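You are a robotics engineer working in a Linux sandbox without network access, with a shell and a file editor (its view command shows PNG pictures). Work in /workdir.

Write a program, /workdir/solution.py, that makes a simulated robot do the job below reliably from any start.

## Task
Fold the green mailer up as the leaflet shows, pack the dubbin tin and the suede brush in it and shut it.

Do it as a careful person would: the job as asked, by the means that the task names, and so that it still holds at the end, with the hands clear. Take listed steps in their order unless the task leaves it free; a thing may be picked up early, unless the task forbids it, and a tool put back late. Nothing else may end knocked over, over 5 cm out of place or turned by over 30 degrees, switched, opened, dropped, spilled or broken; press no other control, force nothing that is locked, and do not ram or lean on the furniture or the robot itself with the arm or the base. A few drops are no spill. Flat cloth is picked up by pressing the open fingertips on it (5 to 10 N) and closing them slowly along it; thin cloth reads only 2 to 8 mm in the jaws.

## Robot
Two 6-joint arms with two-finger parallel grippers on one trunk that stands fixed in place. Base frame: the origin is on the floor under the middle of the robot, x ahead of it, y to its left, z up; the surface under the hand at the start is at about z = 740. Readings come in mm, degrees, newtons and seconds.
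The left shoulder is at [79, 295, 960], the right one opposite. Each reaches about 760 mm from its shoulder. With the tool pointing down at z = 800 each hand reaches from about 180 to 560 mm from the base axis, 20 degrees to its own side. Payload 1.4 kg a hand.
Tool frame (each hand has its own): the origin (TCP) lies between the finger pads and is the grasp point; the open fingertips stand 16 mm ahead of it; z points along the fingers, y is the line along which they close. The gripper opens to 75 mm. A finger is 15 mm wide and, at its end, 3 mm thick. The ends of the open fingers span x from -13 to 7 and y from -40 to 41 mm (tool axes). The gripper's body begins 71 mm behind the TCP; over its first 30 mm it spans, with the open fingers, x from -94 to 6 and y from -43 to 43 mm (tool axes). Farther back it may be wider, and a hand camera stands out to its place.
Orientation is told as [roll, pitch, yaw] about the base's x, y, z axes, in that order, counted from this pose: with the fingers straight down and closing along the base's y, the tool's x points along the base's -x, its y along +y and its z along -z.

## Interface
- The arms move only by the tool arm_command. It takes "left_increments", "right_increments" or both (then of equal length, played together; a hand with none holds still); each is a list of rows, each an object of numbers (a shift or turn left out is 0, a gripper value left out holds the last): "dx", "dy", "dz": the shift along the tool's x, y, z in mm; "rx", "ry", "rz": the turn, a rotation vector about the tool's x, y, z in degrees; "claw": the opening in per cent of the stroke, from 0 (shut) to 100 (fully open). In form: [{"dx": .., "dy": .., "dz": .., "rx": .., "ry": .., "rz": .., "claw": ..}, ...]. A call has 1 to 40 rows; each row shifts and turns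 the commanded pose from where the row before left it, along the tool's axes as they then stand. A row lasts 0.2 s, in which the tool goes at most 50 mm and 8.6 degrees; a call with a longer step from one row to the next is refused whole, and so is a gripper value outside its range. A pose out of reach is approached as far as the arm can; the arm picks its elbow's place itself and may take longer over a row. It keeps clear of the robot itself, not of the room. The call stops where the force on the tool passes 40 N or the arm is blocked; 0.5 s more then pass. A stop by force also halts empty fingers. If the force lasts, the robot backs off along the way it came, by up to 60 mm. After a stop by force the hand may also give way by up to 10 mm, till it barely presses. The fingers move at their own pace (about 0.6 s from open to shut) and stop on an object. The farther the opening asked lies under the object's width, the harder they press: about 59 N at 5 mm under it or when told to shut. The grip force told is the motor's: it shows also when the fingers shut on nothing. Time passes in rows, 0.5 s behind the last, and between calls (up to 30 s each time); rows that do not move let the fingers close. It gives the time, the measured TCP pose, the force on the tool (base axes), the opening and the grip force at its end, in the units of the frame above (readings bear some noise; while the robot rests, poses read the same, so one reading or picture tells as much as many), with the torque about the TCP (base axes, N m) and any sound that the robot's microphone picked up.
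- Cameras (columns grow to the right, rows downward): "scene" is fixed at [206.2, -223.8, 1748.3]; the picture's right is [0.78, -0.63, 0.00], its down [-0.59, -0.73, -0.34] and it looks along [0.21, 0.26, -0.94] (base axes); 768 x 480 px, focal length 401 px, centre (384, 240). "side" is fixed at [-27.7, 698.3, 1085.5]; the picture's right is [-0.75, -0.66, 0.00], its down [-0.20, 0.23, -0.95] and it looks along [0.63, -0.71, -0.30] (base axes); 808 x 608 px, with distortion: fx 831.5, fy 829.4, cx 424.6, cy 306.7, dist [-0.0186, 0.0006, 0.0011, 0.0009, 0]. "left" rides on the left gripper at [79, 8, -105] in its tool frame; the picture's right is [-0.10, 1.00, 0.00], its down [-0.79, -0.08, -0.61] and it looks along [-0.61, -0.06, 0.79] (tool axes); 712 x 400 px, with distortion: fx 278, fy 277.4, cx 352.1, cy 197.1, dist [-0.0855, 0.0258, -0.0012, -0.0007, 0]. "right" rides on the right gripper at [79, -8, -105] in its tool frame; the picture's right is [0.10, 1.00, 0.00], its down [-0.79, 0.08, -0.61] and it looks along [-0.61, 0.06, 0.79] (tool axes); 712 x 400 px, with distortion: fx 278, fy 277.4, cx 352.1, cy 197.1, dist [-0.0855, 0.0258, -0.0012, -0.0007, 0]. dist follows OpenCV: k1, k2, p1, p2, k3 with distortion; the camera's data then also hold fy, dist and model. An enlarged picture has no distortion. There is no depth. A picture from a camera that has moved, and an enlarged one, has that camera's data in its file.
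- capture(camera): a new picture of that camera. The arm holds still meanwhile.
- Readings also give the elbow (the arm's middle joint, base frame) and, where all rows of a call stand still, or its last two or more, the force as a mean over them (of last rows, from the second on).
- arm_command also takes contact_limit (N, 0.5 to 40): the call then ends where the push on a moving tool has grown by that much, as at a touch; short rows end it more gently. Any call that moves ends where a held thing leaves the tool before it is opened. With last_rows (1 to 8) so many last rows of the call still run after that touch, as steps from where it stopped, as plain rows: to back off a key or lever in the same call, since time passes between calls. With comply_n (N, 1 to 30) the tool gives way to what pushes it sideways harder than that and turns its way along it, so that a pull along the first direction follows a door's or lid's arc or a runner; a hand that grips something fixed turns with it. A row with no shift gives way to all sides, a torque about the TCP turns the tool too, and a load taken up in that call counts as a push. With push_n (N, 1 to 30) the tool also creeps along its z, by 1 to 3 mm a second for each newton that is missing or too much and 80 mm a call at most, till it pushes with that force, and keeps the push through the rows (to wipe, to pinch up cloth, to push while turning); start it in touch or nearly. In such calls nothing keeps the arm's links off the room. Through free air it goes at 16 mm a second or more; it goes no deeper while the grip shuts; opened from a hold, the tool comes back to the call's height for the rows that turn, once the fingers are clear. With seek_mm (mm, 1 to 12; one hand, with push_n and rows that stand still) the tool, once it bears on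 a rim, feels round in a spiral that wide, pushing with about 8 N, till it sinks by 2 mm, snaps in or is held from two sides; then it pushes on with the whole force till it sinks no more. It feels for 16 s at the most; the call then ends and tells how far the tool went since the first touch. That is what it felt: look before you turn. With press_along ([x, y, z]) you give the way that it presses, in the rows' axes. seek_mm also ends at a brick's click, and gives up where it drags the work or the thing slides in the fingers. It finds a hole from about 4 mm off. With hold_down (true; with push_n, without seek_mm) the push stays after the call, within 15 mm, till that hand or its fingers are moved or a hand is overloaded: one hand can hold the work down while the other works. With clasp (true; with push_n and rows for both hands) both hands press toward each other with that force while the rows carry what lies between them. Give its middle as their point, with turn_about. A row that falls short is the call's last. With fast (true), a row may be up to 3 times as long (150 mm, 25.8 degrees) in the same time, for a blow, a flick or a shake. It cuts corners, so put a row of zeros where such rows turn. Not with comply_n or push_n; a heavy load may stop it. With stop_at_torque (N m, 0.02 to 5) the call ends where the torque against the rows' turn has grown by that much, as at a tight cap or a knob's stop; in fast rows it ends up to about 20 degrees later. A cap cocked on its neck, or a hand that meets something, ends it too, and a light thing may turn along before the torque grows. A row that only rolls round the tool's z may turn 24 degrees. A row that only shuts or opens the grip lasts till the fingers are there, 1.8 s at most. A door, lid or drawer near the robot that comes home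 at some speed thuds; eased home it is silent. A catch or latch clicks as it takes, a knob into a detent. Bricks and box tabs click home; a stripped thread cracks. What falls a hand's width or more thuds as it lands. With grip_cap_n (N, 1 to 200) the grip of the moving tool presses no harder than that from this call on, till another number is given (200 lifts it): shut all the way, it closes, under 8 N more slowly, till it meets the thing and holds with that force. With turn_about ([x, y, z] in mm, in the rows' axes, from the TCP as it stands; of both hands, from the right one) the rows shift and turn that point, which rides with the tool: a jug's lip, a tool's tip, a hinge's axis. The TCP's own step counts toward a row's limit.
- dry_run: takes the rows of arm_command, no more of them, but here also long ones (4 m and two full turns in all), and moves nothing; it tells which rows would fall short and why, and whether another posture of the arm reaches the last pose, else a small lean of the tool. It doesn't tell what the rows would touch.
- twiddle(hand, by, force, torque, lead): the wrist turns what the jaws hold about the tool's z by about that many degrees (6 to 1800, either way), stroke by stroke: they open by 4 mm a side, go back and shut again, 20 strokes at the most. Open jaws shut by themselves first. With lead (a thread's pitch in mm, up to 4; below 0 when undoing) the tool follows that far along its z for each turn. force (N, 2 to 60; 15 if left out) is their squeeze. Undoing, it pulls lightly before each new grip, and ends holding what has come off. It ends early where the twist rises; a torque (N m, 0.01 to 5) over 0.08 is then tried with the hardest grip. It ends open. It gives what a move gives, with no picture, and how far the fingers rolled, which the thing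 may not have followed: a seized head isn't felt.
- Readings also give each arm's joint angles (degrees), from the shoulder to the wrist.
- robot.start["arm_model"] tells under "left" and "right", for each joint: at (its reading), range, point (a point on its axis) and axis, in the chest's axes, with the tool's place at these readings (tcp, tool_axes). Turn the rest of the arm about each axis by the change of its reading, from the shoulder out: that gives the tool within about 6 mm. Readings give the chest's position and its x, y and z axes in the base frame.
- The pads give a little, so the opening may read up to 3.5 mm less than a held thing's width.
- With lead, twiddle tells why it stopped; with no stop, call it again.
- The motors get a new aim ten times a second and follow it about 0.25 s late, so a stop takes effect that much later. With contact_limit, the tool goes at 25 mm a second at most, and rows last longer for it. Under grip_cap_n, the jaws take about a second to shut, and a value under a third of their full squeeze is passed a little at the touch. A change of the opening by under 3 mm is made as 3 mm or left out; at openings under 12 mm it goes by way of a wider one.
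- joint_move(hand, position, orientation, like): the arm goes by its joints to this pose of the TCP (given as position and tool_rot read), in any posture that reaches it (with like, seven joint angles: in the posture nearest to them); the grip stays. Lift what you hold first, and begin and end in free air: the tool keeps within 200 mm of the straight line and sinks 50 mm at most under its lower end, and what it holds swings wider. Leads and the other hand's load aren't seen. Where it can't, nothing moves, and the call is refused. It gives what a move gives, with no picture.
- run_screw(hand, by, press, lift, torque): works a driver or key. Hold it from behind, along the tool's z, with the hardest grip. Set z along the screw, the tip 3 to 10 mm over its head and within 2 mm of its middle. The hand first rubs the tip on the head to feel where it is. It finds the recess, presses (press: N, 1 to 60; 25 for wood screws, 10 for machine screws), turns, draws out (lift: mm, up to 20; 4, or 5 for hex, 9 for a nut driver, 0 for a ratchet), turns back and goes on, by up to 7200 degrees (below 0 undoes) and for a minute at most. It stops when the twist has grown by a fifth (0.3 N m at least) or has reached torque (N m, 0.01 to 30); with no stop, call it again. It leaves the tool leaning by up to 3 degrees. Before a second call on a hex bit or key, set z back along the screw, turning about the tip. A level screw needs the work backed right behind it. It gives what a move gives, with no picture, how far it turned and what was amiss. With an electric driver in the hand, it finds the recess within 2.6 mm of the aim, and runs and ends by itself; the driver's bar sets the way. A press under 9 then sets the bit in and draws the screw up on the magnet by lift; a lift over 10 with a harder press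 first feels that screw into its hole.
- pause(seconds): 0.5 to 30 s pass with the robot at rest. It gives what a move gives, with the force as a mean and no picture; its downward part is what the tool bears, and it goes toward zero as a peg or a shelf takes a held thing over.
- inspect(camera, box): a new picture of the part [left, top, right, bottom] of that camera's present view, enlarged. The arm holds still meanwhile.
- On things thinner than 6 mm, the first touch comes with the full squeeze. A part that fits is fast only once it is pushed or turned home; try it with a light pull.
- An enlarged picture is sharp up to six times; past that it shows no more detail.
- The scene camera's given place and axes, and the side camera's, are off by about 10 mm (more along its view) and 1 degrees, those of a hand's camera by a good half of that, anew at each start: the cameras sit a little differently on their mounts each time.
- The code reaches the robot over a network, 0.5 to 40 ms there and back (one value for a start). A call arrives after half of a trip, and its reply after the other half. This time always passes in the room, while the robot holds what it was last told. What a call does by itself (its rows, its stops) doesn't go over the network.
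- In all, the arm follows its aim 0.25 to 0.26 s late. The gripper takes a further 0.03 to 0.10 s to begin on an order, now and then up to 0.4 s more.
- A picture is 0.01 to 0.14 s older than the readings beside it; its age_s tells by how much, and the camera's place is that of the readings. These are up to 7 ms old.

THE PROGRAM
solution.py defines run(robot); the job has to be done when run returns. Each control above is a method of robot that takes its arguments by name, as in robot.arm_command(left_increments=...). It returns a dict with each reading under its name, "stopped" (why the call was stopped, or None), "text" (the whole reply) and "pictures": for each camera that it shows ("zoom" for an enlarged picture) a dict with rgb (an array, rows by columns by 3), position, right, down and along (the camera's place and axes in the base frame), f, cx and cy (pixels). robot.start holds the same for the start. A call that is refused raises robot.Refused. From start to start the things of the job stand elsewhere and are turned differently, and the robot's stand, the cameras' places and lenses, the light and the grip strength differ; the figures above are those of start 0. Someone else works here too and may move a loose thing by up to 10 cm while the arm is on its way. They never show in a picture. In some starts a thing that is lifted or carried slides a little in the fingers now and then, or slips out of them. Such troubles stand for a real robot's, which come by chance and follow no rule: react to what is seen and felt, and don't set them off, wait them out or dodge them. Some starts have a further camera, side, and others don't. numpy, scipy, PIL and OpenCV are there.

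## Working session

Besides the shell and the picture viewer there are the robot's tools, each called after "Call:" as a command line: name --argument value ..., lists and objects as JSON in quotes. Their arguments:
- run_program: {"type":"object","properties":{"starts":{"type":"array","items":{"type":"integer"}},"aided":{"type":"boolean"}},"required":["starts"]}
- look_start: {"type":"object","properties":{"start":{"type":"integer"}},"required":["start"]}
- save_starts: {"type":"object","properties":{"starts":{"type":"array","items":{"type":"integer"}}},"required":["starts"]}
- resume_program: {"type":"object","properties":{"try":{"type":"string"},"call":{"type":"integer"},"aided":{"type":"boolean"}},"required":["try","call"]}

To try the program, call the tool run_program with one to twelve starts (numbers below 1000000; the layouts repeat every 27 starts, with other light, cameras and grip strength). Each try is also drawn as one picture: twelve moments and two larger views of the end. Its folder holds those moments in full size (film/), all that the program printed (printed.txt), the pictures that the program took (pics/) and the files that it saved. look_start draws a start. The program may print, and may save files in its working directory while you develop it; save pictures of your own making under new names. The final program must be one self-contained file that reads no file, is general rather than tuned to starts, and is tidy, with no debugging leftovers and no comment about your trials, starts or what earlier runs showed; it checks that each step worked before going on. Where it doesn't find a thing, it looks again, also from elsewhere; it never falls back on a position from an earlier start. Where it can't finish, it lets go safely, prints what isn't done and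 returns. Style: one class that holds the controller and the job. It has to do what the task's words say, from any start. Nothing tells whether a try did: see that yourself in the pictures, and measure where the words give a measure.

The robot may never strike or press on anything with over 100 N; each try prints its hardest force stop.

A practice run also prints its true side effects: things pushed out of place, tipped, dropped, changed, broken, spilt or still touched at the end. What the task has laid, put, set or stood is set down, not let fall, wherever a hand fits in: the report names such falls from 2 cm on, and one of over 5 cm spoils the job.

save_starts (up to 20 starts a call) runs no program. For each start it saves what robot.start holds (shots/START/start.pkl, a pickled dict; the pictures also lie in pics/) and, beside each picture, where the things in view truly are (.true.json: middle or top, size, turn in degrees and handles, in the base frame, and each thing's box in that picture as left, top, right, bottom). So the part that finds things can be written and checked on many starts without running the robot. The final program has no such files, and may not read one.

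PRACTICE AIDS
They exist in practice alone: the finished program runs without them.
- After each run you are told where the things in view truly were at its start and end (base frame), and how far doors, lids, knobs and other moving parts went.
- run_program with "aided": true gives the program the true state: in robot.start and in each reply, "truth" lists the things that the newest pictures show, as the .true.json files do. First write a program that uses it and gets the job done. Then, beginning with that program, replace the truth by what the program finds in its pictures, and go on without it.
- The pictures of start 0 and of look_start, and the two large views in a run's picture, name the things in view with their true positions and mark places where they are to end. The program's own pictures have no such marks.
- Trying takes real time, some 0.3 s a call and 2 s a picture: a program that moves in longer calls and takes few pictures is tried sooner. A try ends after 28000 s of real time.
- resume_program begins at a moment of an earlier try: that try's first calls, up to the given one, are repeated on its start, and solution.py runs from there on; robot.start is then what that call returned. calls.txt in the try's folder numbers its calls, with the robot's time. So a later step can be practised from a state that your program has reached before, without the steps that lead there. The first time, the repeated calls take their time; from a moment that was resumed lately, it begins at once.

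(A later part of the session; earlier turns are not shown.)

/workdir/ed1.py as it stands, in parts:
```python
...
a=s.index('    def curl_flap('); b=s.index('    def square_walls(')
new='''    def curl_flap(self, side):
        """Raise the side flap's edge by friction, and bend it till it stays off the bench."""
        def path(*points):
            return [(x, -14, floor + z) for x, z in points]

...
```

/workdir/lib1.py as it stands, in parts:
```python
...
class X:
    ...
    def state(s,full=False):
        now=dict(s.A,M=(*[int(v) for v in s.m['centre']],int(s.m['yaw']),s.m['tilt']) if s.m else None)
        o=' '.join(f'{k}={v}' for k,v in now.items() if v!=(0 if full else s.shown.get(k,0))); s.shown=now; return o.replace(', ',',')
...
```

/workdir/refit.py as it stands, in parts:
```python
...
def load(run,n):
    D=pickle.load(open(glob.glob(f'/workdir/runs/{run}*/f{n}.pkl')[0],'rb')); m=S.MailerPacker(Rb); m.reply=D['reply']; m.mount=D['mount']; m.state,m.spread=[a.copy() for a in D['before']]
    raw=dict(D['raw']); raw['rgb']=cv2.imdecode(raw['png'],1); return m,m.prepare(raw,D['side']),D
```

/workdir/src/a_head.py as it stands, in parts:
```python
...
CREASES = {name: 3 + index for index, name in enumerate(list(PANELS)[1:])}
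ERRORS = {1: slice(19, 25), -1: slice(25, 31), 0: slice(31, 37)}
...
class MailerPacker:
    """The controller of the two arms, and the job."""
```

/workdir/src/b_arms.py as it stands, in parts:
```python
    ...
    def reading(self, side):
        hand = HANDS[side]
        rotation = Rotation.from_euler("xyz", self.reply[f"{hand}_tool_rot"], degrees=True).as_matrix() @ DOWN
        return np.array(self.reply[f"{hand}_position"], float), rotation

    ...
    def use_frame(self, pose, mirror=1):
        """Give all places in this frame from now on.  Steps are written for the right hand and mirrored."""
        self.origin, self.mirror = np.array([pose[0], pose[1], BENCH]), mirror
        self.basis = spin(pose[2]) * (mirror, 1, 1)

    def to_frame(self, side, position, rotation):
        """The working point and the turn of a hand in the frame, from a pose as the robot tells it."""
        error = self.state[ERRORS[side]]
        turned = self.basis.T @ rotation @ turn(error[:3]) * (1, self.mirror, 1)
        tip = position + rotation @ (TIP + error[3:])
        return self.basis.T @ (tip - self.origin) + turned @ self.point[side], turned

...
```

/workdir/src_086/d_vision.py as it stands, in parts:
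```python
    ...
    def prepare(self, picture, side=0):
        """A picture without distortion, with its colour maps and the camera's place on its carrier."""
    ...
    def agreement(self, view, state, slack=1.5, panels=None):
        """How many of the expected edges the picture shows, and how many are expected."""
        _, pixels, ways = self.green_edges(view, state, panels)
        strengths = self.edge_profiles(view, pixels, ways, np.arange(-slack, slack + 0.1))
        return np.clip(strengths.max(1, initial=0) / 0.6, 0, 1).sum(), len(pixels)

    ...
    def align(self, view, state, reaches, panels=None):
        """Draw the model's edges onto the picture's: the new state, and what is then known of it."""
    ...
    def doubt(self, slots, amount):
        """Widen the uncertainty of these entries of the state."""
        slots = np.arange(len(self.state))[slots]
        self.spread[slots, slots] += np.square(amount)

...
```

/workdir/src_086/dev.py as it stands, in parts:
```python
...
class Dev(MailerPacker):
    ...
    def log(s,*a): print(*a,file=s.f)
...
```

```bash
cd /workdir; cat src/f_place.py; cat src/dev.py refit.py lg.sh
```

```text
    # ------------------------------------------------------------ the tin and the brush

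    def out_of_the_way(self, points):
        """How far these points lie outside the area that the mailer and the hands at work sweep."""
        def beside(start, end, radius):
            along = np.subtract(end, start)
            share = np.clip((points - start) @ along / (along @ along + 1), 0, 1)
            return np.linalg.norm(points - start - share[..., None] * along, axis=-1) - radius

        gaps = [beside(self.desk + (0, 120), self.desk - (0, 120), 125), beside(self.desk, self.desk, 200)]
        if self.angle("back") < 55:
            gaps.append(beside(self.berth[:2], self.berth[:2] - (0, 170 * self.lead), 125))
            gaps.append(beside(self.berth[:2], self.desk, 200))
        if self.angle("lid") < 4 > self.angle("back") and not self.at(self.berth, 30, 14):
            gaps.append(beside(self.in_room(BLANK_CENTRE)[:2], self.hub, BLANK_RADIUS))
        return np.min(gaps, 0)

    def grip_ways(self, side, name, points, yaw, tilt):
        """Headings in which the hand might lean to take a thing at these points, and how awkward each is."""
        ways = np.arange(0, 360, 15) if name == "tin" or yaw is None else yaw + np.array([0, 180])
        rotations, points = np.array([lean(way, tilt, way) for way in ways]), points[..., None, :]
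        box = self.state[:2] if self.angle("back") > 20 else self.desk
        fit = np.linalg.norm(points + (rotations @ (80, 0, -120))[:, :2] - box, axis=-1) > 160
        fit &= self.can_work(side, points, rotations, 0 if yaw is None else 40)
        strain = self.twist(side, points, rotations) + 45 * ~self.can_work(side, points, rotations)
        return ways, np.where(fit, strain, np.inf)

    def parking(self, name):
        """The best pose in which to leave a thing, and by how much that beats where it is."""
        pose, size = self.things[name], THINGS[name][0][:, 0].max()
        side = 1 if pose[1] < self.hub[1] else -1
        points = np.vstack([self.cells[::2, ::2].reshape(-1, 2), pose[:2]])
        ways, strain = self.grip_ways(side, name, points, None, GRIP_TILT)
        seen = self.project(self.scene, *self.camera(self.scene, self.state), np.c_[points, points[:, 0] * 0 + BENCH])
        seen = self.pick(np.ones_like(self.scene["green"]), seen[:, None] + [(-35, -35), (35, 35)]).min(1)
        worth = np.minimum(self.out_of_the_way(points) - size, 25) + 15 * seen
        here = worth[-1] - 40 * np.isinf(self.grip_ways(side, name, pose[:2], pose[2], GRIP_TILT)[1].min())
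        fit = (self.clearance(points) > size + 22) & (self.from_brink(points) > size + 18) & (strain.min(1) < 70)
        fit &= -side * (points[:, 1] - self.hub[1]) > 100
        for other in self.things.values():
            fit &= (other is pose) | (np.linalg.norm(points - other[:2], axis=1) > 130)
        worth = np.where(fit, worth - np.linalg.norm(points - pose[:2], axis=1) / 50, -np.inf)
        best = worth.argmax()
        return np.r_[points[best], ways[strain[best].argmin()]], worth[best] - here

    def take(self, side, name, tilts):
        """Pick a thing up; the frame is then the thing's, with the hand leaning toward its -y."""
        pose = self.things[name]
        for tilt in tilts:
            ways, strain = self.grip_ways(side, name, pose[:2], pose[2], tilt)
            if np.isfinite(strain.min()):
                break
        else:
            return False
        way, rotation = ways[strain.argmin()], wall_hand(0, tilt)
        self.use_frame((*pose[:2], way + 90))
        self.fly(side, [(0, -25, 170), (0, -25, 75)], rotation, 75)
        contrast, seen = self.find_thing(self.capture(side), name, pose, 60)
        across, along, _ = self.basis.T @ (seen - pose)
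        if contrast > 0.9 and abs(across) < 20 and abs(along) < 25:
            self.use_frame((*(pose + self.basis @ (across, along / 3, 0))[:2], way + 90))
        elif self.tries[self.goal] < 3:
            raise RuntimeError(f"the {name} is not where it was")
        self.fly(side, (0, 4, 42), rotation)
        if self.move(side, (0, 4, 10), step=5, rest=2, contact_limit=14) and self.tip(side)[2] > 16:
            raise RuntimeError(f"the fingers do not get round the {name}")
        self.grip(side, 25, *WIDTHS[name])
        self.shift(side, UP * 32, step=12)
        return True

    def set_down(self, side, name, floor):
        """Lower what the hand holds until it stands."""
        self.check_grip(side, *WIDTHS[name])
        for limit in (4, 7):
            self.move(side, (*self.aim(side)[:2], floor - 4), step=3, contact_limit=limit)
            if self.tip(side)[2] < floor + 17:
                break

    def park(self, name):
        """Set a thing down where it is out of the way and easy to take again."""
        pose = self.parking(name)[0]
        side = 1 if self.things[name][1] < self.hub[1] else -1
        if not self.take(side, name, (GRIP_TILT, 20, 40, 5)):
            self.draw_near(side, name)
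            return
        rotation, height = self.attitude(side), self.aim(side)[2]
        self.use_frame((*pose[:2], pose[2] + 90))
        self.move(side, (0, 4, height), rotation, step=22, rest=2)
        self.things[name] = pose
        self.move(side, (0, 4, 24), step=8)
        self.set_down(side, name, 0)
        self.jaws(side, 75)
        self.shift(side, (0, -15, 70))

    def draw_near(self, side, name):
        """Hook the shut fingers behind a thing that is too far to grip, and pull it toward the shoulder."""
        pose = self.things[name]
        home = self.shoulder(side)[:2] - pose[:2]
        way = np.degrees(np.arctan2(home[1], home[0]))
        self.use_frame((*pose[:2], way))
        skew, depth = (wrap(pose[2] + 90 - way, 180), 17) if name == "brush" else (0, 27)
        if abs(skew) > 62:
            skew, depth = wrap(skew + 90, 180), 47
        hook = UP * 9 - heading(skew) * depth - (26, 0, 0)
        rotation = self.within_reach(side, hook, lean(0, 25, 90 * side))
        self.fly(side, [hook + (120, 0, 140), hook + UP * 45], rotation, 0)
        pull = 130 * heading(skew * 0.6)
        self.move(side, [hook, hook + pull], rotation, step=7, rest=2)
        self.shift(side, UP * 70)
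        self.things[name] = pose + self.basis @ pull * 0.8

    def pack(self, name):
        """Lay the brush across the box against its back wall, or the tin in the other half."""
        side = 1 if self.things[name][1] < self.state[1] else -1
        if not self.take(side, name, (GRIP_TILT,)):
            self.park(name)
            return
        self.use_frame(self.state, side)
        half = -np.sign(self.contents["brush"][0] * side) if name == "tin" else 1
        straight = wall_hand(0, GRIP_TILT)
        entry, rotation = ((20, -3), spin(52) @ straight) if name == "brush" else ((half * 27, 2), straight)
        entry = np.array([*entry, 0]) + rotation @ straight.T @ (0, 4, 0)
        start = self.aim(side)
        self.move(side, (max(start[0], 200), *start[1:]), step=22)
        self.move(side, [(200, -30, start[2]), (165, -30, 80)], straight, step=22, rest=2)
        self.glance(side)
        self.fly(side, [(entry[0] + 30, -20, 80), entry + UP * 76], rotation)
        self.things[name] = self.in_room(entry * (side, 1, 1)) * (1, 1, 0)
        if self.move(side, entry + UP * 24, step=5, contact_limit=7) and self.tip(side)[2] > 34:
            self.move(side, entry + UP * 24, step=5, contact_limit=10)
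        if name == "brush":
            self.move(side, [(24, 4, 21), (33, 4, 19), (33, 14, 19)], straight, step=5, rest=2)
        self.set_down(side, name, CARD)
        self.jaws(side, self.opening(side) + 12)
        self.move(side, [self.aim(side) + (0, -10, 40), (entry[0], -35, 110), (190, -40, 150)])

    # ------------------------------------------------------------ placing the mailer

    def at(self, pose, distance, angle):
        return np.linalg.norm(self.state[:2] - pose[:2]) < distance and abs(wrap(self.state[2] - pose[2])) < angle

    def has_room(self, pose, tips=()):
        """Whether the flat blank can lie in this pose, and a fingertip be at these points."""
        card = self.in_room(OUTLINE, pose)
        points = np.vstack([card, *tips])[:, :2]
        return (self.from_brink(self.in_room(BLANK_CENTRE, pose)) > 60 and self.clearance(card).min() > 12
                and all(np.linalg.norm(points - thing[:2], axis=1).min() > 45 for thing in self.things.values())
                and all(self.from_brink(tip) > 18 and self.clearance(tip[None]) > 50 for tip in tips))

    def pushing_hand(self, side, path, ways):
        """A turn of the hand that can follow the path.  Pushing away from its camera, it would ride over an edge."""
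        for camera in 180 + side * np.array([0, 20, -20, 40, -40, 60, -60, 80, -80, 100]):
            rotation = bench_hand(path.mean(0), camera)
            if (ways @ heading(camera) > 0.05).all() and self.can_work(side, path, rotation, 10).all():
                return rotation
        return None

    def plan_push(self, start, angle):
        """The best push that turns the blank from this pose toward this angle: its worth, and how to make it."""
        best = -np.inf, None
        for (spot, way), half, side in product(PUSHES, HANDS, HANDS):
            spot, way = np.multiply(spot, (half, 1, 1)), np.multiply(way, (half, 1, 1))
            arm = np.cross(spot - BLANK_CENTRE, way)[2]
            if arm * angle < 0:
                continue
            pivot = BLANK_CENTRE + np.cross(UP, way) * BLANK_GYRATION ** 2 / arm
            path = self.in_room([spot - way * 20], start)
            for swing in np.sign(angle) * np.arange(0, min(abs(angle), 50) + 2, 4):
                pose = np.r_[self.in_room(pivot - spin(swing) @ pivot, start)[:2], start[2] + swing]
                path = np.vstack([path, self.in_room(spot, pose)])
                rotation = self.pushing_hand(side, path, np.array([spin(start[2]) @ way, spin(pose[2]) @ way]))
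                if rotation is None or not self.has_room(pose, path[[0, -1]]):
                    break
                astray = np.linalg.norm(self.in_room(BLANK_CENTRE, pose)[:2] - self.hub)
                worth = abs(swing) - astray / 15 - abs(path[0, 1] + 200 * side) / 100
                if abs(swing) >= min(abs(angle) - 6, 16) and worth > best[0]:
                    best = worth, (side, rotation, path - UP * BENCH, pose)
        return best

    def slide(self, side, path, force, pose):
        """Take the fingertip along the path while it presses down, make up for its lag, and lift it."""
        options = {"step": 9, "rest": 2, "push_n": force}
        self.move(side, path, press_along=self.downward(side), **options)
        self.shift(side, (path[-1] - self.tip(side)) * (1, 1, 0), press_along=self.downward(side), **options)
        self.state[POSE] = pose
        self.doubt(POSE, (20, 20, 10))
        self.lift(side, UP * 70)

    def turn_blank(self, side, rotation, path, pose):
        """Turn the flat blank by pushing its edge with a fingertip that slides on the bench."""
        self.use_frame((0, 0, 0))
        self.fly(side, [path[0] + UP * 170, path[0] + UP * 70], rotation, 0)
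        self.glance(side)
        self.use_frame((0, 0, 0))
        self.slide(side, path[1:] + UP * self.touch(side, *path[0, :2]), 3, pose)

    def drag_blank(self, goal):
        """Slide the mailer to this place, with a fingertip pressed on its base; it slips by about a sixth."""
        start = self.in_room((0, 20, -BENCH))
        way = np.r_[goal[:2] - self.state[:2], 0]
        side = 1 if start[1] + way[1] / 2 < 0 else -1
        camera = 180 + side * np.clip(420 - min(start[0], start[0] + way[0]), 0, 70)
        self.use_frame((0, 0, 0))
        self.fly(side, [start + UP * 200, start + UP * 70], bench_hand(start + way / 2, camera), 0)
        self.glance(side)
        self.use_frame((0, 0, 0))
        end = start + UP * self.touch(side, *start[:2], CARD) + 1.17 * way + 5 * unit(way)
        self.shift(side, UP * 0, rest=3, push_n=8, press_along=self.downward(side))
        self.slide(side, [end], 8, (*goal[:2], self.state[2]))

    def grip_lid(self, side):
        """Take the tuck flap and the top of the lid together, and hold the lid leaning a little forward."""
        def spot(along):
            turned, shift = self.panel_frames(self.state)["lid"]
            return turned @ (10, 206.1 + along, CARD / 2) + shift

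        mirror = self.mirror
        self.use_frame(self.state, side)
        rotation = tuck_hand(np.clip(99 - self.ajar(), -15, 40), 0, 25)
        self.fly(side, [spot(66) + (60, -6, 15), spot(66) + (30, -6, 0)], rotation, 60)
        self.glance(side)
        self.disturb("lid", "tuck", "back")
        self.move(side, [spot(58) + (25, -4, 0), spot(10) + (4, -3, 0), spot(-16)], rotation, step=10)
        self.steer(side, on_tuck(82, 0, -16) + (10, 0, 0), tuck_hand(9, 0, 25), tries=3)
        self.grip(side, 50, 1.5, 7)
        self.use_frame(self.state, mirror)

    def drop_lid(self, side):
        self.jaws(side, 44)
        self.shift(side, (32 * side * self.mirror, -10, 72))

    def swing_box(self, goal):
        """Slide the standing box to this pose, holding it by its lid."""
        angle = wrap(goal[2] - self.state[2])
        middle = wrap(self.state[2] + angle / 2 + 90)
        side = -np.sign(middle).astype(int) if abs(middle) > 12 else 1 if self.state[1] + goal[1] < 0 else -1
        self.use_frame(self.state)
        self.grip_lid(side)
        way, spot, rotation = self.basis.T @ ((*goal[:2], BENCH) - self.origin), self.tip(side), self.attitude(side)
        shares = np.linspace(0, 1, int(abs(angle) / 6 + np.linalg.norm(way) / 15) + 3)[1:]
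        self.move(side, [way * share + spin(angle * share) @ spot + UP for share in shares],
                  [spin(angle * share) @ rotation for share in shares], rest=2)
        self.state[POSE] = *goal[:2], self.state[2] + angle
        self.use_frame(self.state)
        self.drop_lid(side)


import pickle, time, traceback, base64, zlib, sys
np.set_printoptions(precision=1, suppress=True, linewidth=200)
TN={'front':'front wall','back':'back wall','lid':'lid','tuck':'tuck flap'}
for w in ('left','right'): TN.update({f'{w} front ear':f'{w} front ear',f'{w} back ear':f'{w} back ear',f'{w} outer':f'{w} outer wall',f'{w} top':f'{w} wall top',f'{w} inner':f'{w} inner wall',f'{w} wing':f'{w} lid wing'})
SH={n:{'front':'F','back':'B','lid':'lid','tuck':'tk'}.get(n) or ''.join(w[0] for w in n.split()) for n in CREASES}
class Spy:
    def __init__(s,r): s.r=r; s.start=r.start; s.Refused=r.Refused; s.n=0; s.d=None
    def __getattr__(s,k):
        def f(**kw):
            o=getattr(s.r,k)(**kw); s.n+=1; s.d.note(o); return o
        return f
class Dev(MailerPacker):
    def __init__(s,robot):
        s.f=open('log.txt','w',buffering=1); s.T={}; s.shown={}; s.t=0; s.k=0; s.nv=0; s.goal=''
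        spy=Spy(robot); spy.d=s; super().__init__(spy); s.note(robot.start)
    def log(s,*a): print(*a,file=s.f)
    def note(s,r):
        s.t=r.get('t',s.t); s.T.update({t['name']:t for t in r.get('truth',[])})
    def true(s):
        o={SH[k]:round(s.T['green mailer '+n]['now']) for k,n in TN.items() if 'green mailer '+n in s.T}; m=s.T.get('green mailer')
        if m: o['M']='%d,%d,%d'%(*m['centre'][:2],m['yaw'])+(',t%d'%m['tilt'] if m['tilt'] else '')
        return o
    def delta(s):
        now=s.true(); now['in']=s.inside() or 0; o=' '.join(f'{k}={v}' for k,v in now.items() if v!=s.shown.get(k,0)); s.shown=now; return o
    def line(s,side,tag):
        fr=sys._getframe(2); names=[]
        while fr and fr.f_code.co_name not in('attempt','run'): names.append(fr.f_code.co_name); fr=fr.f_back
        names=[n for n in names[::-1][1:] if n not in('move','shift')]
        f=lambda v:' '.join('%.0f'%(x+0) for x in np.round(v)+0.); a=s.tip(side)
        F=s.basis.T@np.array(s.reply[HANDS[side]+'_contact_force']); r=s.reply
        s.log(f"  [{s.t:.0f}] {HANDS[side][0]} {'.'.join(names)[:14]}{tag} ({f(a)}) e({f(s.aim(side)-a)}) F({f(F)}) o{s.opening(side):.0f}{' H%.0f'%np.linalg.norm(r[HANDS[-side]+'_contact_force']) if -side in s.busy else ''} |",s.delta(),(r.get('stopped') or '')[:40],r.get('heard') or '',*['SHORT '+str(r[k])[:90] for k in r if 'out of reach' in k])
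    def send(s,side,rows,**o):
        try: return super().send(side,rows,**o)
        finally: s.line(side,'')
    def wait(s,t):
        super().wait(t)
        if t>.5: s.log(f'  wait {t} |',s.delta())
    def overlay(s,v,tag):
        im=v['colour'].astype(np.uint8).copy(); i,px,w=s.green_edges(v,s.state); ok=s.edge_profiles(v,px,w,np.arange(-1.5,1.6)).max(1,initial=0)>.35
        for q,k in zip(px,ok): cv2.circle(im,tuple(map(int,q*8)),10,(255,255,0) if k else (255,0,0),-1,cv2.LINE_AA,3)
        cv2.putText(im,f'{s.nv} {tag}',(5,20),0,.6,(255,255,255),2); cv2.imwrite(f'o{s.nv}.jpg',im[...,::-1])
    def prepare(s,p,side=0):
        v=super().prepare(p,side); v['raw']=p; return v
    def fit_mailer(s,v,unsure=(),search=None,thorough=False):
        s.nv+=1; before=(s.state.copy(),s.spread.copy()); t=time.process_time(); side=v['side']
        tip0=side and s.tip(side); q=super().fit_mailer(v,unsure,search,thorough)
        raw={k:a for k,a in v['raw'].items() if k!='rgb'}; raw['png']=cv2.imencode('.png',np.ascontiguousarray(v['raw']['rgb']))[1]
        pickle.dump(dict(raw=raw,side=side,reply={k:a for k,a in s.reply.items() if k not in('pictures','truth')},mount=s.mount,before=before,unsure=set(unsure),search=search,T=s.T,after=s.state),open(f'f{s.nv}.pkl','wb'))
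        s.overlay(v,f"{HANDS.get(side,'scene')} {q or 0:.2f} {s.goal}"); T=s.true(); m=s.T.get('green mailer'); e=''
        if m: e='dM(%.0f %.0f %.1f)'%(*(s.state[:2]-m['centre'][:2]),wrap(s.state[2]-m['yaw']))
        bad=' '.join(f'{SH[n]}:{s.state[k]:.0f}/{T[SH[n]]}' for n,k in CREASES.items() if SH[n] in T and n[-3:] not in('top','ner') and abs(s.state[k]-T[SH[n]])>(3 if n in LONG_ARMED else 7))
        for w in('left','right'):
            a=s.state[CREASES[w+' top']]+s.state[CREASES[w+' inner']]; b=T.get(w[0]+'t',0)+T.get(w[0]+'i',0)
            if abs(a-b)>12: bad+=f' {w[0]}sum:{a:.0f}/{b}'
        s.log(f"{'  ' if side else ' '}fit{s.nv} {HANDS.get(side,'scene')} q{q or 0:.2f}/{s.agreement(v,s.state)[1]} {e}",s.state[ERRORS[side]] if side else '',bad and 'OFF '+bad,('THOROUGH '+','.join(SH[n] for n in unsure)) if thorough else '','%.1fs'%(time.process_time()-t))
        return q
    def find_thing(s,v,name,c,reach,floor=0):
        o=super().find_thing(v,name,c,reach,floor); t=s.T.get({'tin':'dubbin tin','brush':'suede brush'}[name])
        s.log(f"  find {name} {HANDS.get(v['side'],'scene')} c{o[0]:.2f} {o[1]}",*(['true',t['centre'],t['yaw'],t['tilt']] if t else [])); return o
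    def inside(s):
        m=s.T.get('green mailer'); o=''
        for n in ('dubbin tin','suede brush'):
            if m and n in s.T:
                p=spin(-m['yaw'])@(np.array(s.T[n]['centre'])-[*m['centre'][:2],740])
                if abs(p[0])<100 and abs(p[1])<70: o+=' %s(%.0f %.0f %.0f %s)'%(n.split()[1],*p,'%.0f'%wrap(s.T[n]['yaw']-m['yaw']-90,180) if 'brush' in n else '')
        return o
    KEEP=('command','bent','mount','busy','holding','clicks','state','spread','unsure','wood','things','contents','tries','edge','end','room','hub','desk','lead','berth','point','goal','k','nv')
    def get_bearings(s):
        if RESUME:
            D=pickle.loads(zlib.decompress(base64.b64decode(RESUME))); p=D.pop('scene'); p['rgb']=np.zeros(p.pop('shape'),np.uint8); s.__dict__.update(D); s.arms=D['arms']; s.room=s.room.astype(np.float32); s.scene=s.prepare(p); s.reply=s.robot.start; s.desk[0]=445; return
        super().get_bearings(); cv2.imwrite('room.png',np.dstack([np.minimum(s.room*3,255),s.bare*90,s.bare*90])[::-1,::-1].astype(np.uint8))
        s.log('BEARINGS edge',s.edge,'end',s.end,'hub',s.hub,'desk',s.desk,'berth',s.berth,'mount',*s.mount.values(),'err',s.state[19:31])
    def next_step(s):
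        D={k:getattr(s,k) for k in s.KEEP if hasattr(s,k)}; D['arms']=s.arms; D['room']=np.minimum(s.room,255).astype(np.uint8); p=s.scene['raw']; D['scene']={**{k:a for k,a in p.items() if k!='rgb'},'shape':p['rgb'].shape}
        pickle.dump((s.t,D),open(f's{s.k}.pkl','wb'))
        st=super().next_step(); s.log(f"#{s.k} t{s.t:.1f} [{' '.join(f'{k}={v}' for k,v in s.true().items() if v not in (0,1,-1))}]{s.inside()} ->",st and st[0]); s.k+=1
        if st and STOP and any(w in st[0] for w in STOP.split('|')) or s.k>LAST: raise SystemExit
        return st
def run(robot):
    if RESUME: robot.start.setdefault('arm_model',None); robot.start.setdefault('chest position',[0,0,960])
    d=Dev(robot); t=time.time(); import builtins
    globals()['print']=lambda *a,file=None:builtins.print(*([] if file else ['!!']),*a,file=d.f)
    try: d.run()
    except SystemExit: pass
    except Exception: d.log('!! EXC',traceback.format_exc()[-900:])
    d.log('END t%.0f calls %d wall %.0f'%(d.t,d.robot.n,time.time()-t))
"""load(run,n) -> (packer, view, pkl)"""
import pickle,glob,sys,numpy as np,cv2
src=''.join(open(f).read() for f in sorted(glob.glob('/workdir/src/?_*.py'))); S=type(sys)('S'); exec(compile(src,'S','exec'),S.__dict__)
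np.set_printoptions(precision=1,suppress=True,linewidth=200)
class Rb: start=pickle.load(open('/workdir/shots/0/start.pkl','rb'))
def load(run,n):
    D=pickle.load(open(glob.glob(f'/workdir/runs/{run}*/f{n}.pkl')[0],'rb')); m=S.MailerPacker(Rb); m.reply=D['reply']; m.mount=D['mount']; m.state,m.spread=[a.copy() for a in D['before']]
    raw=dict(D['raw']); raw['rgb']=cv2.imdecode(raw['png'],1); return m,m.prepare(raw,D['side']),D
# lg.sh run[_startN] [from-step to-step]  : summary, or the detail of steps
if [ -z "$2" ]; then for R in $(ls -d runs/$1*); do echo $R; grep -v '^  ' $R/log.txt | grep -v '^ fit.*q0.[7-9][0-9/]* dM([-0-9 .]*)  *\(THOROUGH [a-zA-Z,]*\)\? *[0-9.]*s$' | cut -c1-200; done
else R=$(ls -d runs/$1* | head -1); awk -v a="$2" -v b="${3:-$2}" '/^#/{k=substr($1,2)+0; s=1} (s&&k>=a&&k<=b)||(!s&&a<0)' $R/log.txt | grep -v ' retire .*|[ ]*$' | sed 's/ *$//; s/ |$//' | cut -c1-200; fi
```

```bash
cd /workdir; for s in 9 20 2; do echo == $s; grep -v '^ ' runs/088_start$s/log.txt | cut -c1-150 | head -12; done; ls runs/088_start9 | head -20 | tr '\n' ' '
```

```text
== 9
BEARINGS edge 248.0 end 384.0 hub [420. -10.] desk [445. -10.] berth [420   0   0] mount [ 3.7 -4.7  4.1] [ 5.2  1.9 -8.3] err [ 0.2 -0.  -0.9 -1.1  3
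#0 t23.1 [M=351,6,-82] -> set the tin aside
!! set the tin aside: the left hand does not hold what it should
#1 t41.7 [M=351,6,-82] -> set the tin aside
!! set the tin aside: the left hand does not hold what it should
#2 t60.1 [M=351,6,-82] -> set the tin aside
!! set the tin aside: the left hand does not hold what it should
#3 t78.8 [M=351,6,-82] -> set the brush aside
#4 t108.0 [M=351,6,-82] -> turn the blank by up to 90 degrees
#5 t135.1 [M=314,38,-36] -> turn the blank by up to 60 degrees
#6 t155.9 [M=289,38,-11] -> slide the blank between the hands
#7 t179.2 [M=408,4,-8] -> lift the tuck flap
== 20
BEARINGS edge 348.0 end 380.0 hub [448. -14.] desk [445. -14.] berth [448.   0.   0.] mount [-3.8 -4.9  5.5] [12.  -5.6 -1.6] err [-1.1 -1.6  2.8 -0.6
#0 t23.7 [M=483,79,-71] -> set the tin aside
!! set the tin aside: the left hand was stopped
#1 t40.0 [M=483,79,-71] -> set the tin aside
!! set the tin aside: the left hand does not hold what it should
#2 t59.0 [M=483,79,-71] -> set the tin aside
!! set the tin aside: the left hand does not hold what it should
#3 t78.2 [M=483,79,-71] -> set the brush aside
#4 t99.7 [M=483,79,-71] -> slide the blank to where it can be turned
#5 t126.0 [M=406,-92,-66] -> set the brush aside
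#6 t154.2 [M=406,-92,-66] -> turn the blank by up to 90 degrees
#7 t181.4 [M=379,-72,-28] -> slide the blank to where it can be turned
== 2
BEARINGS edge 200.0 end 500.0 hub [405.  50.] desk [445.  50.] berth [410   0   0] mount [-6.1 -4.3  8.7] [-2.1 -7.8 -1.6] err [ 2.   1.2 -0.6  0.1 -4
#0 t25.8 [M=326,71,-83] -> set the brush aside
!! set the brush aside: the fingers do not get round the brush
#1 t40.3 [M=326,71,-83] -> set the brush aside
!! set the brush aside: the right hand fell short
#2 t67.3 [M=326,71,-83] -> set the brush aside
#3 t94.3 [M=326,71,-83] -> turn the blank by up to 90 degrees
#4 t123.4 [M=292,100,-39] -> set the tin aside
#5 t148.1 [M=292,100,-39] -> turn the blank by up to 60 degrees
#6 t173.2 [M=315,120,-25] -> set the tin aside
#7 t197.6 [M=315,120,-25] -> turn the blank by up to 30 degrees
#8 t220.0 [M=291,116,-1] -> slide the blank between the hands
calls.txt f1.pkl f10.pkl f100.pkl f101.pkl f102.pkl f103.pkl f104.pkl f105.pkl f106.pkl f107.pkl f108.pkl f109.pkl f11.pkl f110.pkl f111.pkl f112.pkl f113.pkl f114.pkl f115.pkl 
```

```bash
cd /workdir; sh lg.sh 088_start9 0 0; sh lg.sh 088_start20 0 1; sh lg.sh 088_start2 0 1; grep -n 'find tin' runs/088_start9/log.txt | head -20 | cut -c1-140
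```

```text
#0 t23.1 [M=351,6,-82] -> set the tin aside
  [27] l take.fly (1 -27 76) e(-1 2 -1) F(0 -1 2) o75
  find tin left c1.35 [453. 282.   0.] true [469.0, 288.0, 750.0] 106.0 0
  [29] l take.fly (0 2 42) e(0 2 0) F(0 -2 1) o75
  [31] l take (1 2 11) e(-1 2 -1) F(-1 0 0) o75
  [37] l take.grip (1 6 12) e(-1 -2 -2) F(-1 0 1) o0
!! set the tin aside: the left hand does not hold what it should
  [38] l retire.jaws (1 5 11) e(0 0 0) F(-1 -2 1) o69
 fit6 scene q1.00/271 dM(-2 3 0.2)    0.1s
  find tin scene c1.63 [481. 294.   0.] true [483.0, 291.0, 750.0] 106.0 0
#0 t23.7 [M=483,79,-71] -> set the tin aside
  [28] l take.fly (2 -27 76) e(-2 2 -1) F(0 1 2) o75
  find tin left c1.32 [480. 287.   0.] true [496.0, 295.0, 750.0] -64.0 0
  [30] l take.fly (1 1 42) e(-1 3 0) F(-1 -2 0) o75
  [32] l take (1 2 12) e(-1 2 -2) F(1 0 1) o75
  [35] l take.grip (1 5 12) e(0 0 0) F(0 1 1) o32 |  stopped in row 1 (left hand): the held t
!! set the tin aside: the left hand was stopped
  [36] l retire.jaws (1 5 12) e(0 0 0) F(1 0 0) o69
 fit6 scene q0.98/343 dM(-2 -0 0.5)    0.1s
  find tin scene c1.70 [500. 296.   0.] true [504.0, 297.0, 750.0] -68.0 0
#1 t40.0 [M=483,79,-71] -> set the tin aside
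  [44] l take.fly (1 -26 77) e(-1 1 -2) F(0 0 2) o75
  find tin left c1.32 [488. 290.   0.] true [504.0, 297.0, 750.0] -68.0 0
  [46] l take.fly (0 1 42) e(0 3 0) F(0 -2 1) o75
  [48] l take (0 3 12) e(0 1 -2) F(-1 0 2) o75
  [54] l take.grip (0 4 11) e(0 0 -1) F(0 -1 1) o0
!! set the tin aside: the left hand does not hold what it should
  [55] l retire.jaws (1 4 11) e(0 0 0) F(0 -1 1) o69
 fit7 scene q0.98/343 dM(-2 -0 0.5)    0.2s
  find tin scene c1.69 [565. 294.   0.] true [569.0, 293.0, 750.0] -67.0 0
#0 t25.8 [M=326,71,-83] -> set the brush aside
  [31] r take.fly (2 -25 76) e(-2 0 -1) F(-1 0 1) o75
  find brush right c1.65 [ 411. -177.  122.] true [415.0, -179.0, 752.0] -58.0 0
  [33] r take.fly (1 3 42) e(-1 1 0) F(1 -1 0) o75
  [36] r take (1 2 19) e(0 0 0) F(0 0 4) o75 |  stopped in row 9 (right hand): the force
!! set the brush aside: the fingers do not get round the brush
 fit6 scene q0.98/327 dM(-2 -1 -0.4)    0.1s
  find brush scene c1.77 [ 362. -188.  122.] true [366.0, -190.0, 752.0] -57.0 0
#1 t40.3 [M=326,71,-83] -> set the brush aside
  [45] r take.fly (2 -27 78) e(-2 2 -3) F(1 0 0) o75
  [46] r take.fly (2 -27 78) e(-2 2 -3) F(1 0 1) o75
  [48] r take.fly (1 -25 75) e(-1 0 0) F(1 1 2) o75
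  find brush right c1.56 [ 360. -182.  121.] true [366.0, -190.0, 752.0] -57.0 0
  [50] r take.fly (-1 5 42) e(1 -1 0) F(0 -1 0) o75
  [52] r take (-2 5 8) e(2 -1 2) F(1 1 1) o75
  [56] r take.grip (-5 5 8) e(5 -1 2) F(2 1 0) o34
  [58] r take (-4 7 37) e(4 -3 5) F(0 1 -2) o34
  [59] r  (2 7 38) e(-2 -3 4) F(-1 0 0) o34
  [61] r  (2 7 22) e(-2 -3 2) F(1 0 1) o34
  [62] r set_down (2 7 8) e(0 0 0) F(-1 -1 3) o34 |  stopped in row 7 (right hand): the force
  [64] r jaws (1 7 8) e(1 0 0) F(0 -1 0) o75
  [64] r  (-1 3 35) e(0 0 0) F(0 1 -2) o75 |    SHORT row 2 (row 2: the arm would meet the robot's body; short by 20.0 mm and 0.0 degrees)
!! set the brush aside: the right hand fell short
  [65] r retire (317 -257 35) e(0 0 0) F(1 0 -2) o75 |    SHORT row 1 (row 1: the arm would meet the robot's body; short by 15.0 mm and 0.0 degrees)
  [66] r retire (317 -257 35) e(0 0 0) F(0 0 -2) o75 |    SHORT row 1 (row 1: the arm would meet the robot's body; short by 34.0 mm and 6.0 degrees)
 fit7 scene q0.98/327 dM(-2 -1 -0.4)    0.1s
  find brush scene c1.78 [ 312. -256.  149.] true [317.0, -259.0, 752.0] -30.0 0
14:  find tin scene c0.64 [386. 231.   0.] true [469.0, 288.0, 750.0] 106.0 0
15:  find tin scene c1.65 [467. 293.   0.] true [469.0, 288.0, 750.0] 106.0 0
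21:  find tin left c1.35 [453. 282.   0.] true [469.0, 288.0, 750.0] 106.0 0
30:  find tin scene c1.63 [481. 294.   0.] true [483.0, 291.0, 750.0] 106.0 0
33:  find tin left c1.36 [467. 285.   0.] true [483.0, 291.0, 750.0] 106.0 0
42:  find tin scene c1.63 [497. 295.   0.] true [499.0, 292.0, 750.0] 106.0 0
45:  find tin left c1.35 [482. 285.   0.] true [499.0, 292.0, 750.0] 106.0 0
54:  find tin scene c1.63 [513. 293.   0.] true [516.0, 292.0, 750.0] 106.0 0
241:  find tin scene c1.63 [520. 295.   0.] true [516.0, 292.0, 750.0] 106.0 0
408:  find tin scene c1.63 [519. 296.   0.] true [516.0, 292.0, 750.0] 106.0 0
439:  find tin scene c1.63 [519. 296.   0.] true [516.0, 292.0, 750.0] 106.0 0
469:  find tin scene c1.63 [519. 296.   0.] true [516.0, 292.0, 750.0] 106.0 0
499:  find tin scene c1.63 [519. 296.   0.] true [516.0, 292.0, 750.0] 106.0 0
635:  find tin scene c1.63 [519. 294.   0.] true [516.0, 292.0, 750.0] 106.0 0
658:  find tin left c1.49 [511. 280.   0.] true [516.0, 292.0, 750.0] 106.0 0
673:  find tin scene c1.74 [439.9  13.    0. ] true [439.0, 7.0, 753.0] 107.0 0
```

```bash
cd /workdir; cat > tk.py <<'E'
import glob,re,sys,numpy as np
for f in sorted(glob.glob('runs/%s*/log.txt'%sys.argv[1])):
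    L=open(f).read().split('\n'); out=[]
    for i,l in enumerate(L):
        m=re.match(r'  find (\w+) (left|right) c([\d.]+) \[\s*([-\d.]+)\s+([-\d.]+)\s+([-\d.]+)\s*\] true \[([-\d.]+), ([-\d.]+)',l)
        if m and 'take' in L[i-1]:
            p=np.array([float(m[4]),float(m[5])]); t=np.array([float(m[7]),float(m[8])]); s=np.array([79,295 if m[2]=='left' else -295]); u=(t-s)/np.linalg.norm(t-s)
            g=[x for x in L[i:i+7] if 'take.grip' in x]; gz=[x for x in L[i:i+7] if ' take (' in x]
            out.append('%s%s r%.0f al%+.0f ac%+.0f z%s o%s'%(m[1][0],m[2][0],np.linalg.norm(t-s),(p-t)@u,np.cross(np.r_[u,0],np.r_[p-t,0])[2], re.search(r'\(\S+ \S+ (\S+)\)',gz[0])[1]+('S' if 'stopped' in gz[0] else '') if gz else '-', re.search(r' o(\d+)',g[0])[1] if g else '-'))
    print(f.split('/')[1],' | '.join(out))
E
python3 tk.py 088; python3 tk.py 087; python3 tk.py 086
```

```text
088_start0 br r511 al+7 ac+3 z11 o34 | br r566 al-1 ac+8 z12 o34 | tl r586 al+3 ac+5 z16 o53
088_start11 br r339 al-8 ac+1 z11 o34
088_start14 tl r471 al+6 ac-5 z13 o53 | br r522 al-2 ac+1 z14 o34 | br r548 al-3 ac+3 z12 o34 | tl r528 al+6 ac+4 z12 o53
088_start17 tl r352 al-5 ac+6 z11 o52 | tl r404 al-8 ac+5 z11 o52 | br r573 al+5 ac+13 z14 o34 | tl r505 al+2 ac+7 z10 o52
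088_start18 tl r280 al-5 ac-4 z12 o53 | br r268 al+1 ac-4 z11 o33 | br r234 al+1 ac+2 z10 o33 | tl r283 al+4 ac+1 z10 o53
088_start2 br r355 al-3 ac+3 z19S o- | br r306 al-3 ac+10 z8 o34 | br r241 al-5 ac+1 z10 o34 | tl r246 al-18 ac-6 z12 o52 | tl r262 al-15 ac-8 z11 o52 | br r234 al-10 ac-9 z12 o33 | tl r276 al+3 ac+9 z11 o53
088_start20 tl r417 al-16 ac-8 z12 o32 | tl r425 al-16 ac-7 z12 o0 | tl r490 al-15 ac-7 z12 o0 | br r522 al+2 ac-1 z13 o33
088_start3 tl r488 al-6 ac-4 z11 o53 | br r432 al-13 ac+3 z13 o33 | br r453 al-8 ac+1 z12 o34 | tl r512 al-1 ac-2 z13 o53
088_start4 br r533 al-3 ac-5 z11 o33 | tl r331 al+9 ac-14 z11 o0 | tl r420 al+8 ac-13 z10 o53
088_start5 tl r253 al+3 ac+1 z12 o52 | tl r241 al+3 ac+1 z11 o53 | tl r229 al-2 ac-1 z10 o53 | br r524 al-2 ac+2 z8 o35
088_start6 tl r520 al-7 ac+1 z11 o53 | br r173 al-5 ac-0 z- o- | br r173 al-5 ac-1 z10 o34 | br r191 al-7 ac+9 z9 o34 | tl r542 al-1 ac-2 z13 o53
088_start9 tl r390 al-16 ac-6 z11 o0 | tl r404 al-16 ac-6 z11 o0 | tl r420 al-17 ac-7 z11 o0 | br r493 al+0 ac+1 z11 o33 | br r544 al+3 ac+1 z11 o34 | tl r437 al-5 ac-12 z11 o52
087_start19 
086_start19 
```

```bash
cd /workdir; cp -r src src_088; cat > oracle.py <<'E'
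"""oracle hand errors for all glances: python3 oracle.py prefix part"""
import sys,glob,re,pickle,numpy as np
from refit import load,S
TN={'front':'front wall','back':'back wall','lid':'lid','tuck':'tuck flap'}
for w in ('left','right'): TN.update({f'{w} front ear':f'{w} front ear',f'{w} back ear':f'{w} back ear',f'{w} outer':f'{w} outer wall',f'{w} top':f'{w} wall top',f'{w} inner':f'{w} inner wall',f'{w} wing':f'{w} lid wing'})
def glances(prefix):
    for f in sorted(glob.glob(f'/workdir/runs/{prefix}*/log.txt')):
        run=f.split('/')[-2]; goal=None; prev=''
        for l in open(f):
            if l[0]=='#': goal=l.split('-> ')[-1].strip()
            m=re.match(r'  fit(\d+) (left|right) q([\d.]+)/(\d+)',l)
            if m and goal and not re.match(r'  fit\d+ '+m[2],prev): yield run+'/',int(m[1]),goal,float(m[3])
            prev=l
def ld(run,n):
    import refit
    D=pickle.load(open(f'/workdir/runs/{run}f{n}.pkl','rb')); m=S.MailerPacker(refit.Rb); m.reply=D['reply']; m.mount=D['mount']; m.state,m.spread=[a.copy() for a in D['before']]
    raw=dict(D['raw']); raw['rgb']=S.cv2.imdecode(raw['png'],1); return m,m.prepare(raw,D['side']),D
def tip(m,side):
    m.use_frame(m.state); p,R=m.to_frame(side,*m.reading(side)); return p,R
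if __name__=='__main__':
    out={}; G=list(glances(sys.argv[1]))[int(sys.argv[2])::2]
    lever=np.vstack([np.eye(3),np.radians(np.cross(np.eye(3),S.KNUCKLE)).T]); rng=np.random.default_rng(1)
    for run,n,goal,q in G:
        m,v,D=ld(run,n); side=D['side']; sl=S.ERRORS[side]; T=D['T']
        for k,nm in TN.items():
            if 'green mailer '+nm in T: m.state[S.CREASES[k]]=T['green mailer '+nm]['now']
        m.spread[sl,sl]+=4*lever@lever.T+np.diag([.5]*3+[9]*3); m.doubt(list(S.CREASES.values()),2)
        best=None; s0=m.state.copy()
        for d in [np.zeros(3),*[np.eye(3)[i]*a for i in range(2) for a in(-3,3)],np.array([6.,0,0]),np.array([-6.,0,0])]:
            st=s0.copy(); st[sl]+=lever@d
            st=m.align(v,st,(24,16,10,6,3),list(S.PANELS))[0]; st=m.align(v,st,(8,5,3,3))[0]
            sh,ex=m.agreement(v,st)
            if best is None or sh-.45*ex>best[0]: best=sh-.45*ex,st,sh/max(ex,1),ex
            if sh>.92*ex>60: break
        m.state=best[1]; out[run,n]=dict(goal=goal,q=q,oq=best[2],ex=best[3],state=best[1],tip=tip(m,side),before=s0,side=side)
    pickle.dump(out,open(f'oracle{sys.argv[1]}_{sys.argv[2]}.pkl','wb'))
E
export OMP_NUM_THREADS=1 OPENBLAS_NUM_THREADS=1; time (python3 oracle.py 088 0 & python3 oracle.py 088 1; wait)
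```

```text
real	1m47.355s
user	3m20.244s
sys	0m0.817s
```

```bash
cd /workdir; cat > ostat.py <<'E'
import pickle,numpy as np,collections
from oracle import *
O={**pickle.load(open('oracle088_0.pkl','rb')),**pickle.load(open('oracle088_1.pkl','rb'))}
print(len(O),'oq pct',np.percentile([o['oq'] for o in O.values()],[1,5,25,50])*100,'ex',np.percentile([o['ex'] for o in O.values()],[1,5,25,50]))
d=np.array([(o['state']-o['before'])[S.ERRORS[o['side']]] for o in O.values() if o['oq']>.8 and o['ex']>60])
np.set_printoptions(precision=2)
print('sd',d.std(0),'max',abs(d).max(0)); print(np.corrcoef(d.T))
g=collections.defaultdict(list)
for k,o in O.items():
    D=pickle.load(open(f'runs/{k[0]}f{k[1]}.pkl','rb')); m,v,_=ld(*k); m.state=D['after']; e=np.linalg.norm(tip(m,o['side'])[0]-o['tip'][0])
    g[re.sub(r'left |right | by up.*','',o['goal'])].append((o['q'],o['oq'],o['ex'],e))
for k,a in g.items():
    a=np.array(a); print('%-42s n%3d q<.6:%2d oq<.7:%2d exmin %3d exmed %3d  tiperr med %.1f >4:%d'%(k,len(a),(a[:,0]<.6).sum(),(a[:,1]<.7).sum(),a[:,2].min(),np.median(a[:,2]),np.median(a[:,3]),(a[:,3]>4).sum()))
E
python3 ostat.py
```

```text
538 oq pct [66.3 72.7 82.2 89.3] ex [ 19.1  39.9  76.  101. ]
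sd [1.36 0.81 0.87 3.27 3.98 1.89] max [ 5.31  3.24  4.37 19.15 15.4   7.17]
[[ 1.    0.09 -0.31 -0.07 -0.62  0.  ]
 [ 0.09  1.   -0.09  0.24 -0.08 -0.12]
 [-0.31 -0.09  1.   -0.04  0.28 -0.2 ]
 [-0.07  0.24 -0.04  1.    0.21 -0.13]
 [-0.62 -0.08  0.28  0.21  1.   -0.05]
 [ 0.   -0.12 -0.2  -0.13 -0.05  1.  ]]
turn the blank                             n 21 q<.6: 1 oq<.7: 0 exmin  21 exmed  41  tiperr med 0.9 >4:1
slide the blank between the hands          n 12 q<.6: 1 oq<.7: 3 exmin  86 exmed 123  tiperr med 1.3 >4:1
lift the tuck flap                         n 24 q<.6: 0 oq<.7: 0 exmin  96 exmed 121  tiperr med 0.7 >4:1
break the walls' creases                   n 24 q<.6: 1 oq<.7: 1 exmin  72 exmed 114  tiperr med 1.9 >4:6
raise the front wall                       n 24 q<.6: 0 oq<.7: 5 exmin  44 exmed  65  tiperr med 2.3 >4:2
raise the back wall                        n 32 q<.6:10 oq<.7: 0 exmin  11 exmed  62  tiperr med 3.4 >4:12
fold the ears in                           n 52 q<.6: 1 oq<.7: 0 exmin  69 exmed 144  tiperr med 1.8 >4:3
curl the flap                              n 48 q<.6: 0 oq<.7: 0 exmin  69 exmed 117  tiperr med 1.3 >4:0
square the walls for the side              n 30 q<.6: 0 oq<.7: 0 exmin 110 exmed 146  tiperr med 1.5 >4:7
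raise the wall                             n 52 q<.6: 4 oq<.7: 3 exmin  42 exmed  79  tiperr med 1.5 >4:0
roll the wall in                           n 60 q<.6: 3 oq<.7: 0 exmin  78 exmed 113  tiperr med 1.3 >4:5
pack the brush                             n  9 q<.6: 1 oq<.7: 0 exmin  68 exmed  90  tiperr med 1.4 >4:2
fold the wing                              n 38 q<.6: 1 oq<.7: 1 exmin  46 exmed  86  tiperr med 2.4 >4:9
turn the box sideways                      n 10 q<.6: 0 oq<.7: 1 exmin  84 exmed  97  tiperr med 2.3 >4:2
bend the tuck flap                         n 18 q<.6: 1 oq<.7: 1 exmin  38 exmed  56  tiperr med 2.1 >4:3
close the lid                              n 27 q<.6: 4 oq<.7: 2 exmin  34 exmed  61  tiperr med 2.4 >4:8
turn the box to face the robot             n 17 q<.6: 2 oq<.7: 1 exmin  81 exmed  96  tiperr med 2.9 >4:5
pack the tin                               n  9 q<.6: 1 oq<.7: 0 exmin  67 exmed  89  tiperr med 1.6 >4:1
push the brush back                        n  9 q<.6: 1 oq<.7: 0 exmin  71 exmed  82  tiperr med 2.4 >4:3
press the lid home                         n 15 q<.6: 1 oq<.7: 0 exmin  82 exmed 100  tiperr med 3.0 >4:5
slide the blank to where it can be turned  n  4 q<.6: 0 oq<.7: 0 exmin  89 exmed 135  tiperr med 0.9 >4:0
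slide the blank back between the hands     n  3 q<.6: 0 oq<.7: 0 exmin  58 exmed  59  tiperr med 0.7 >4:0
```

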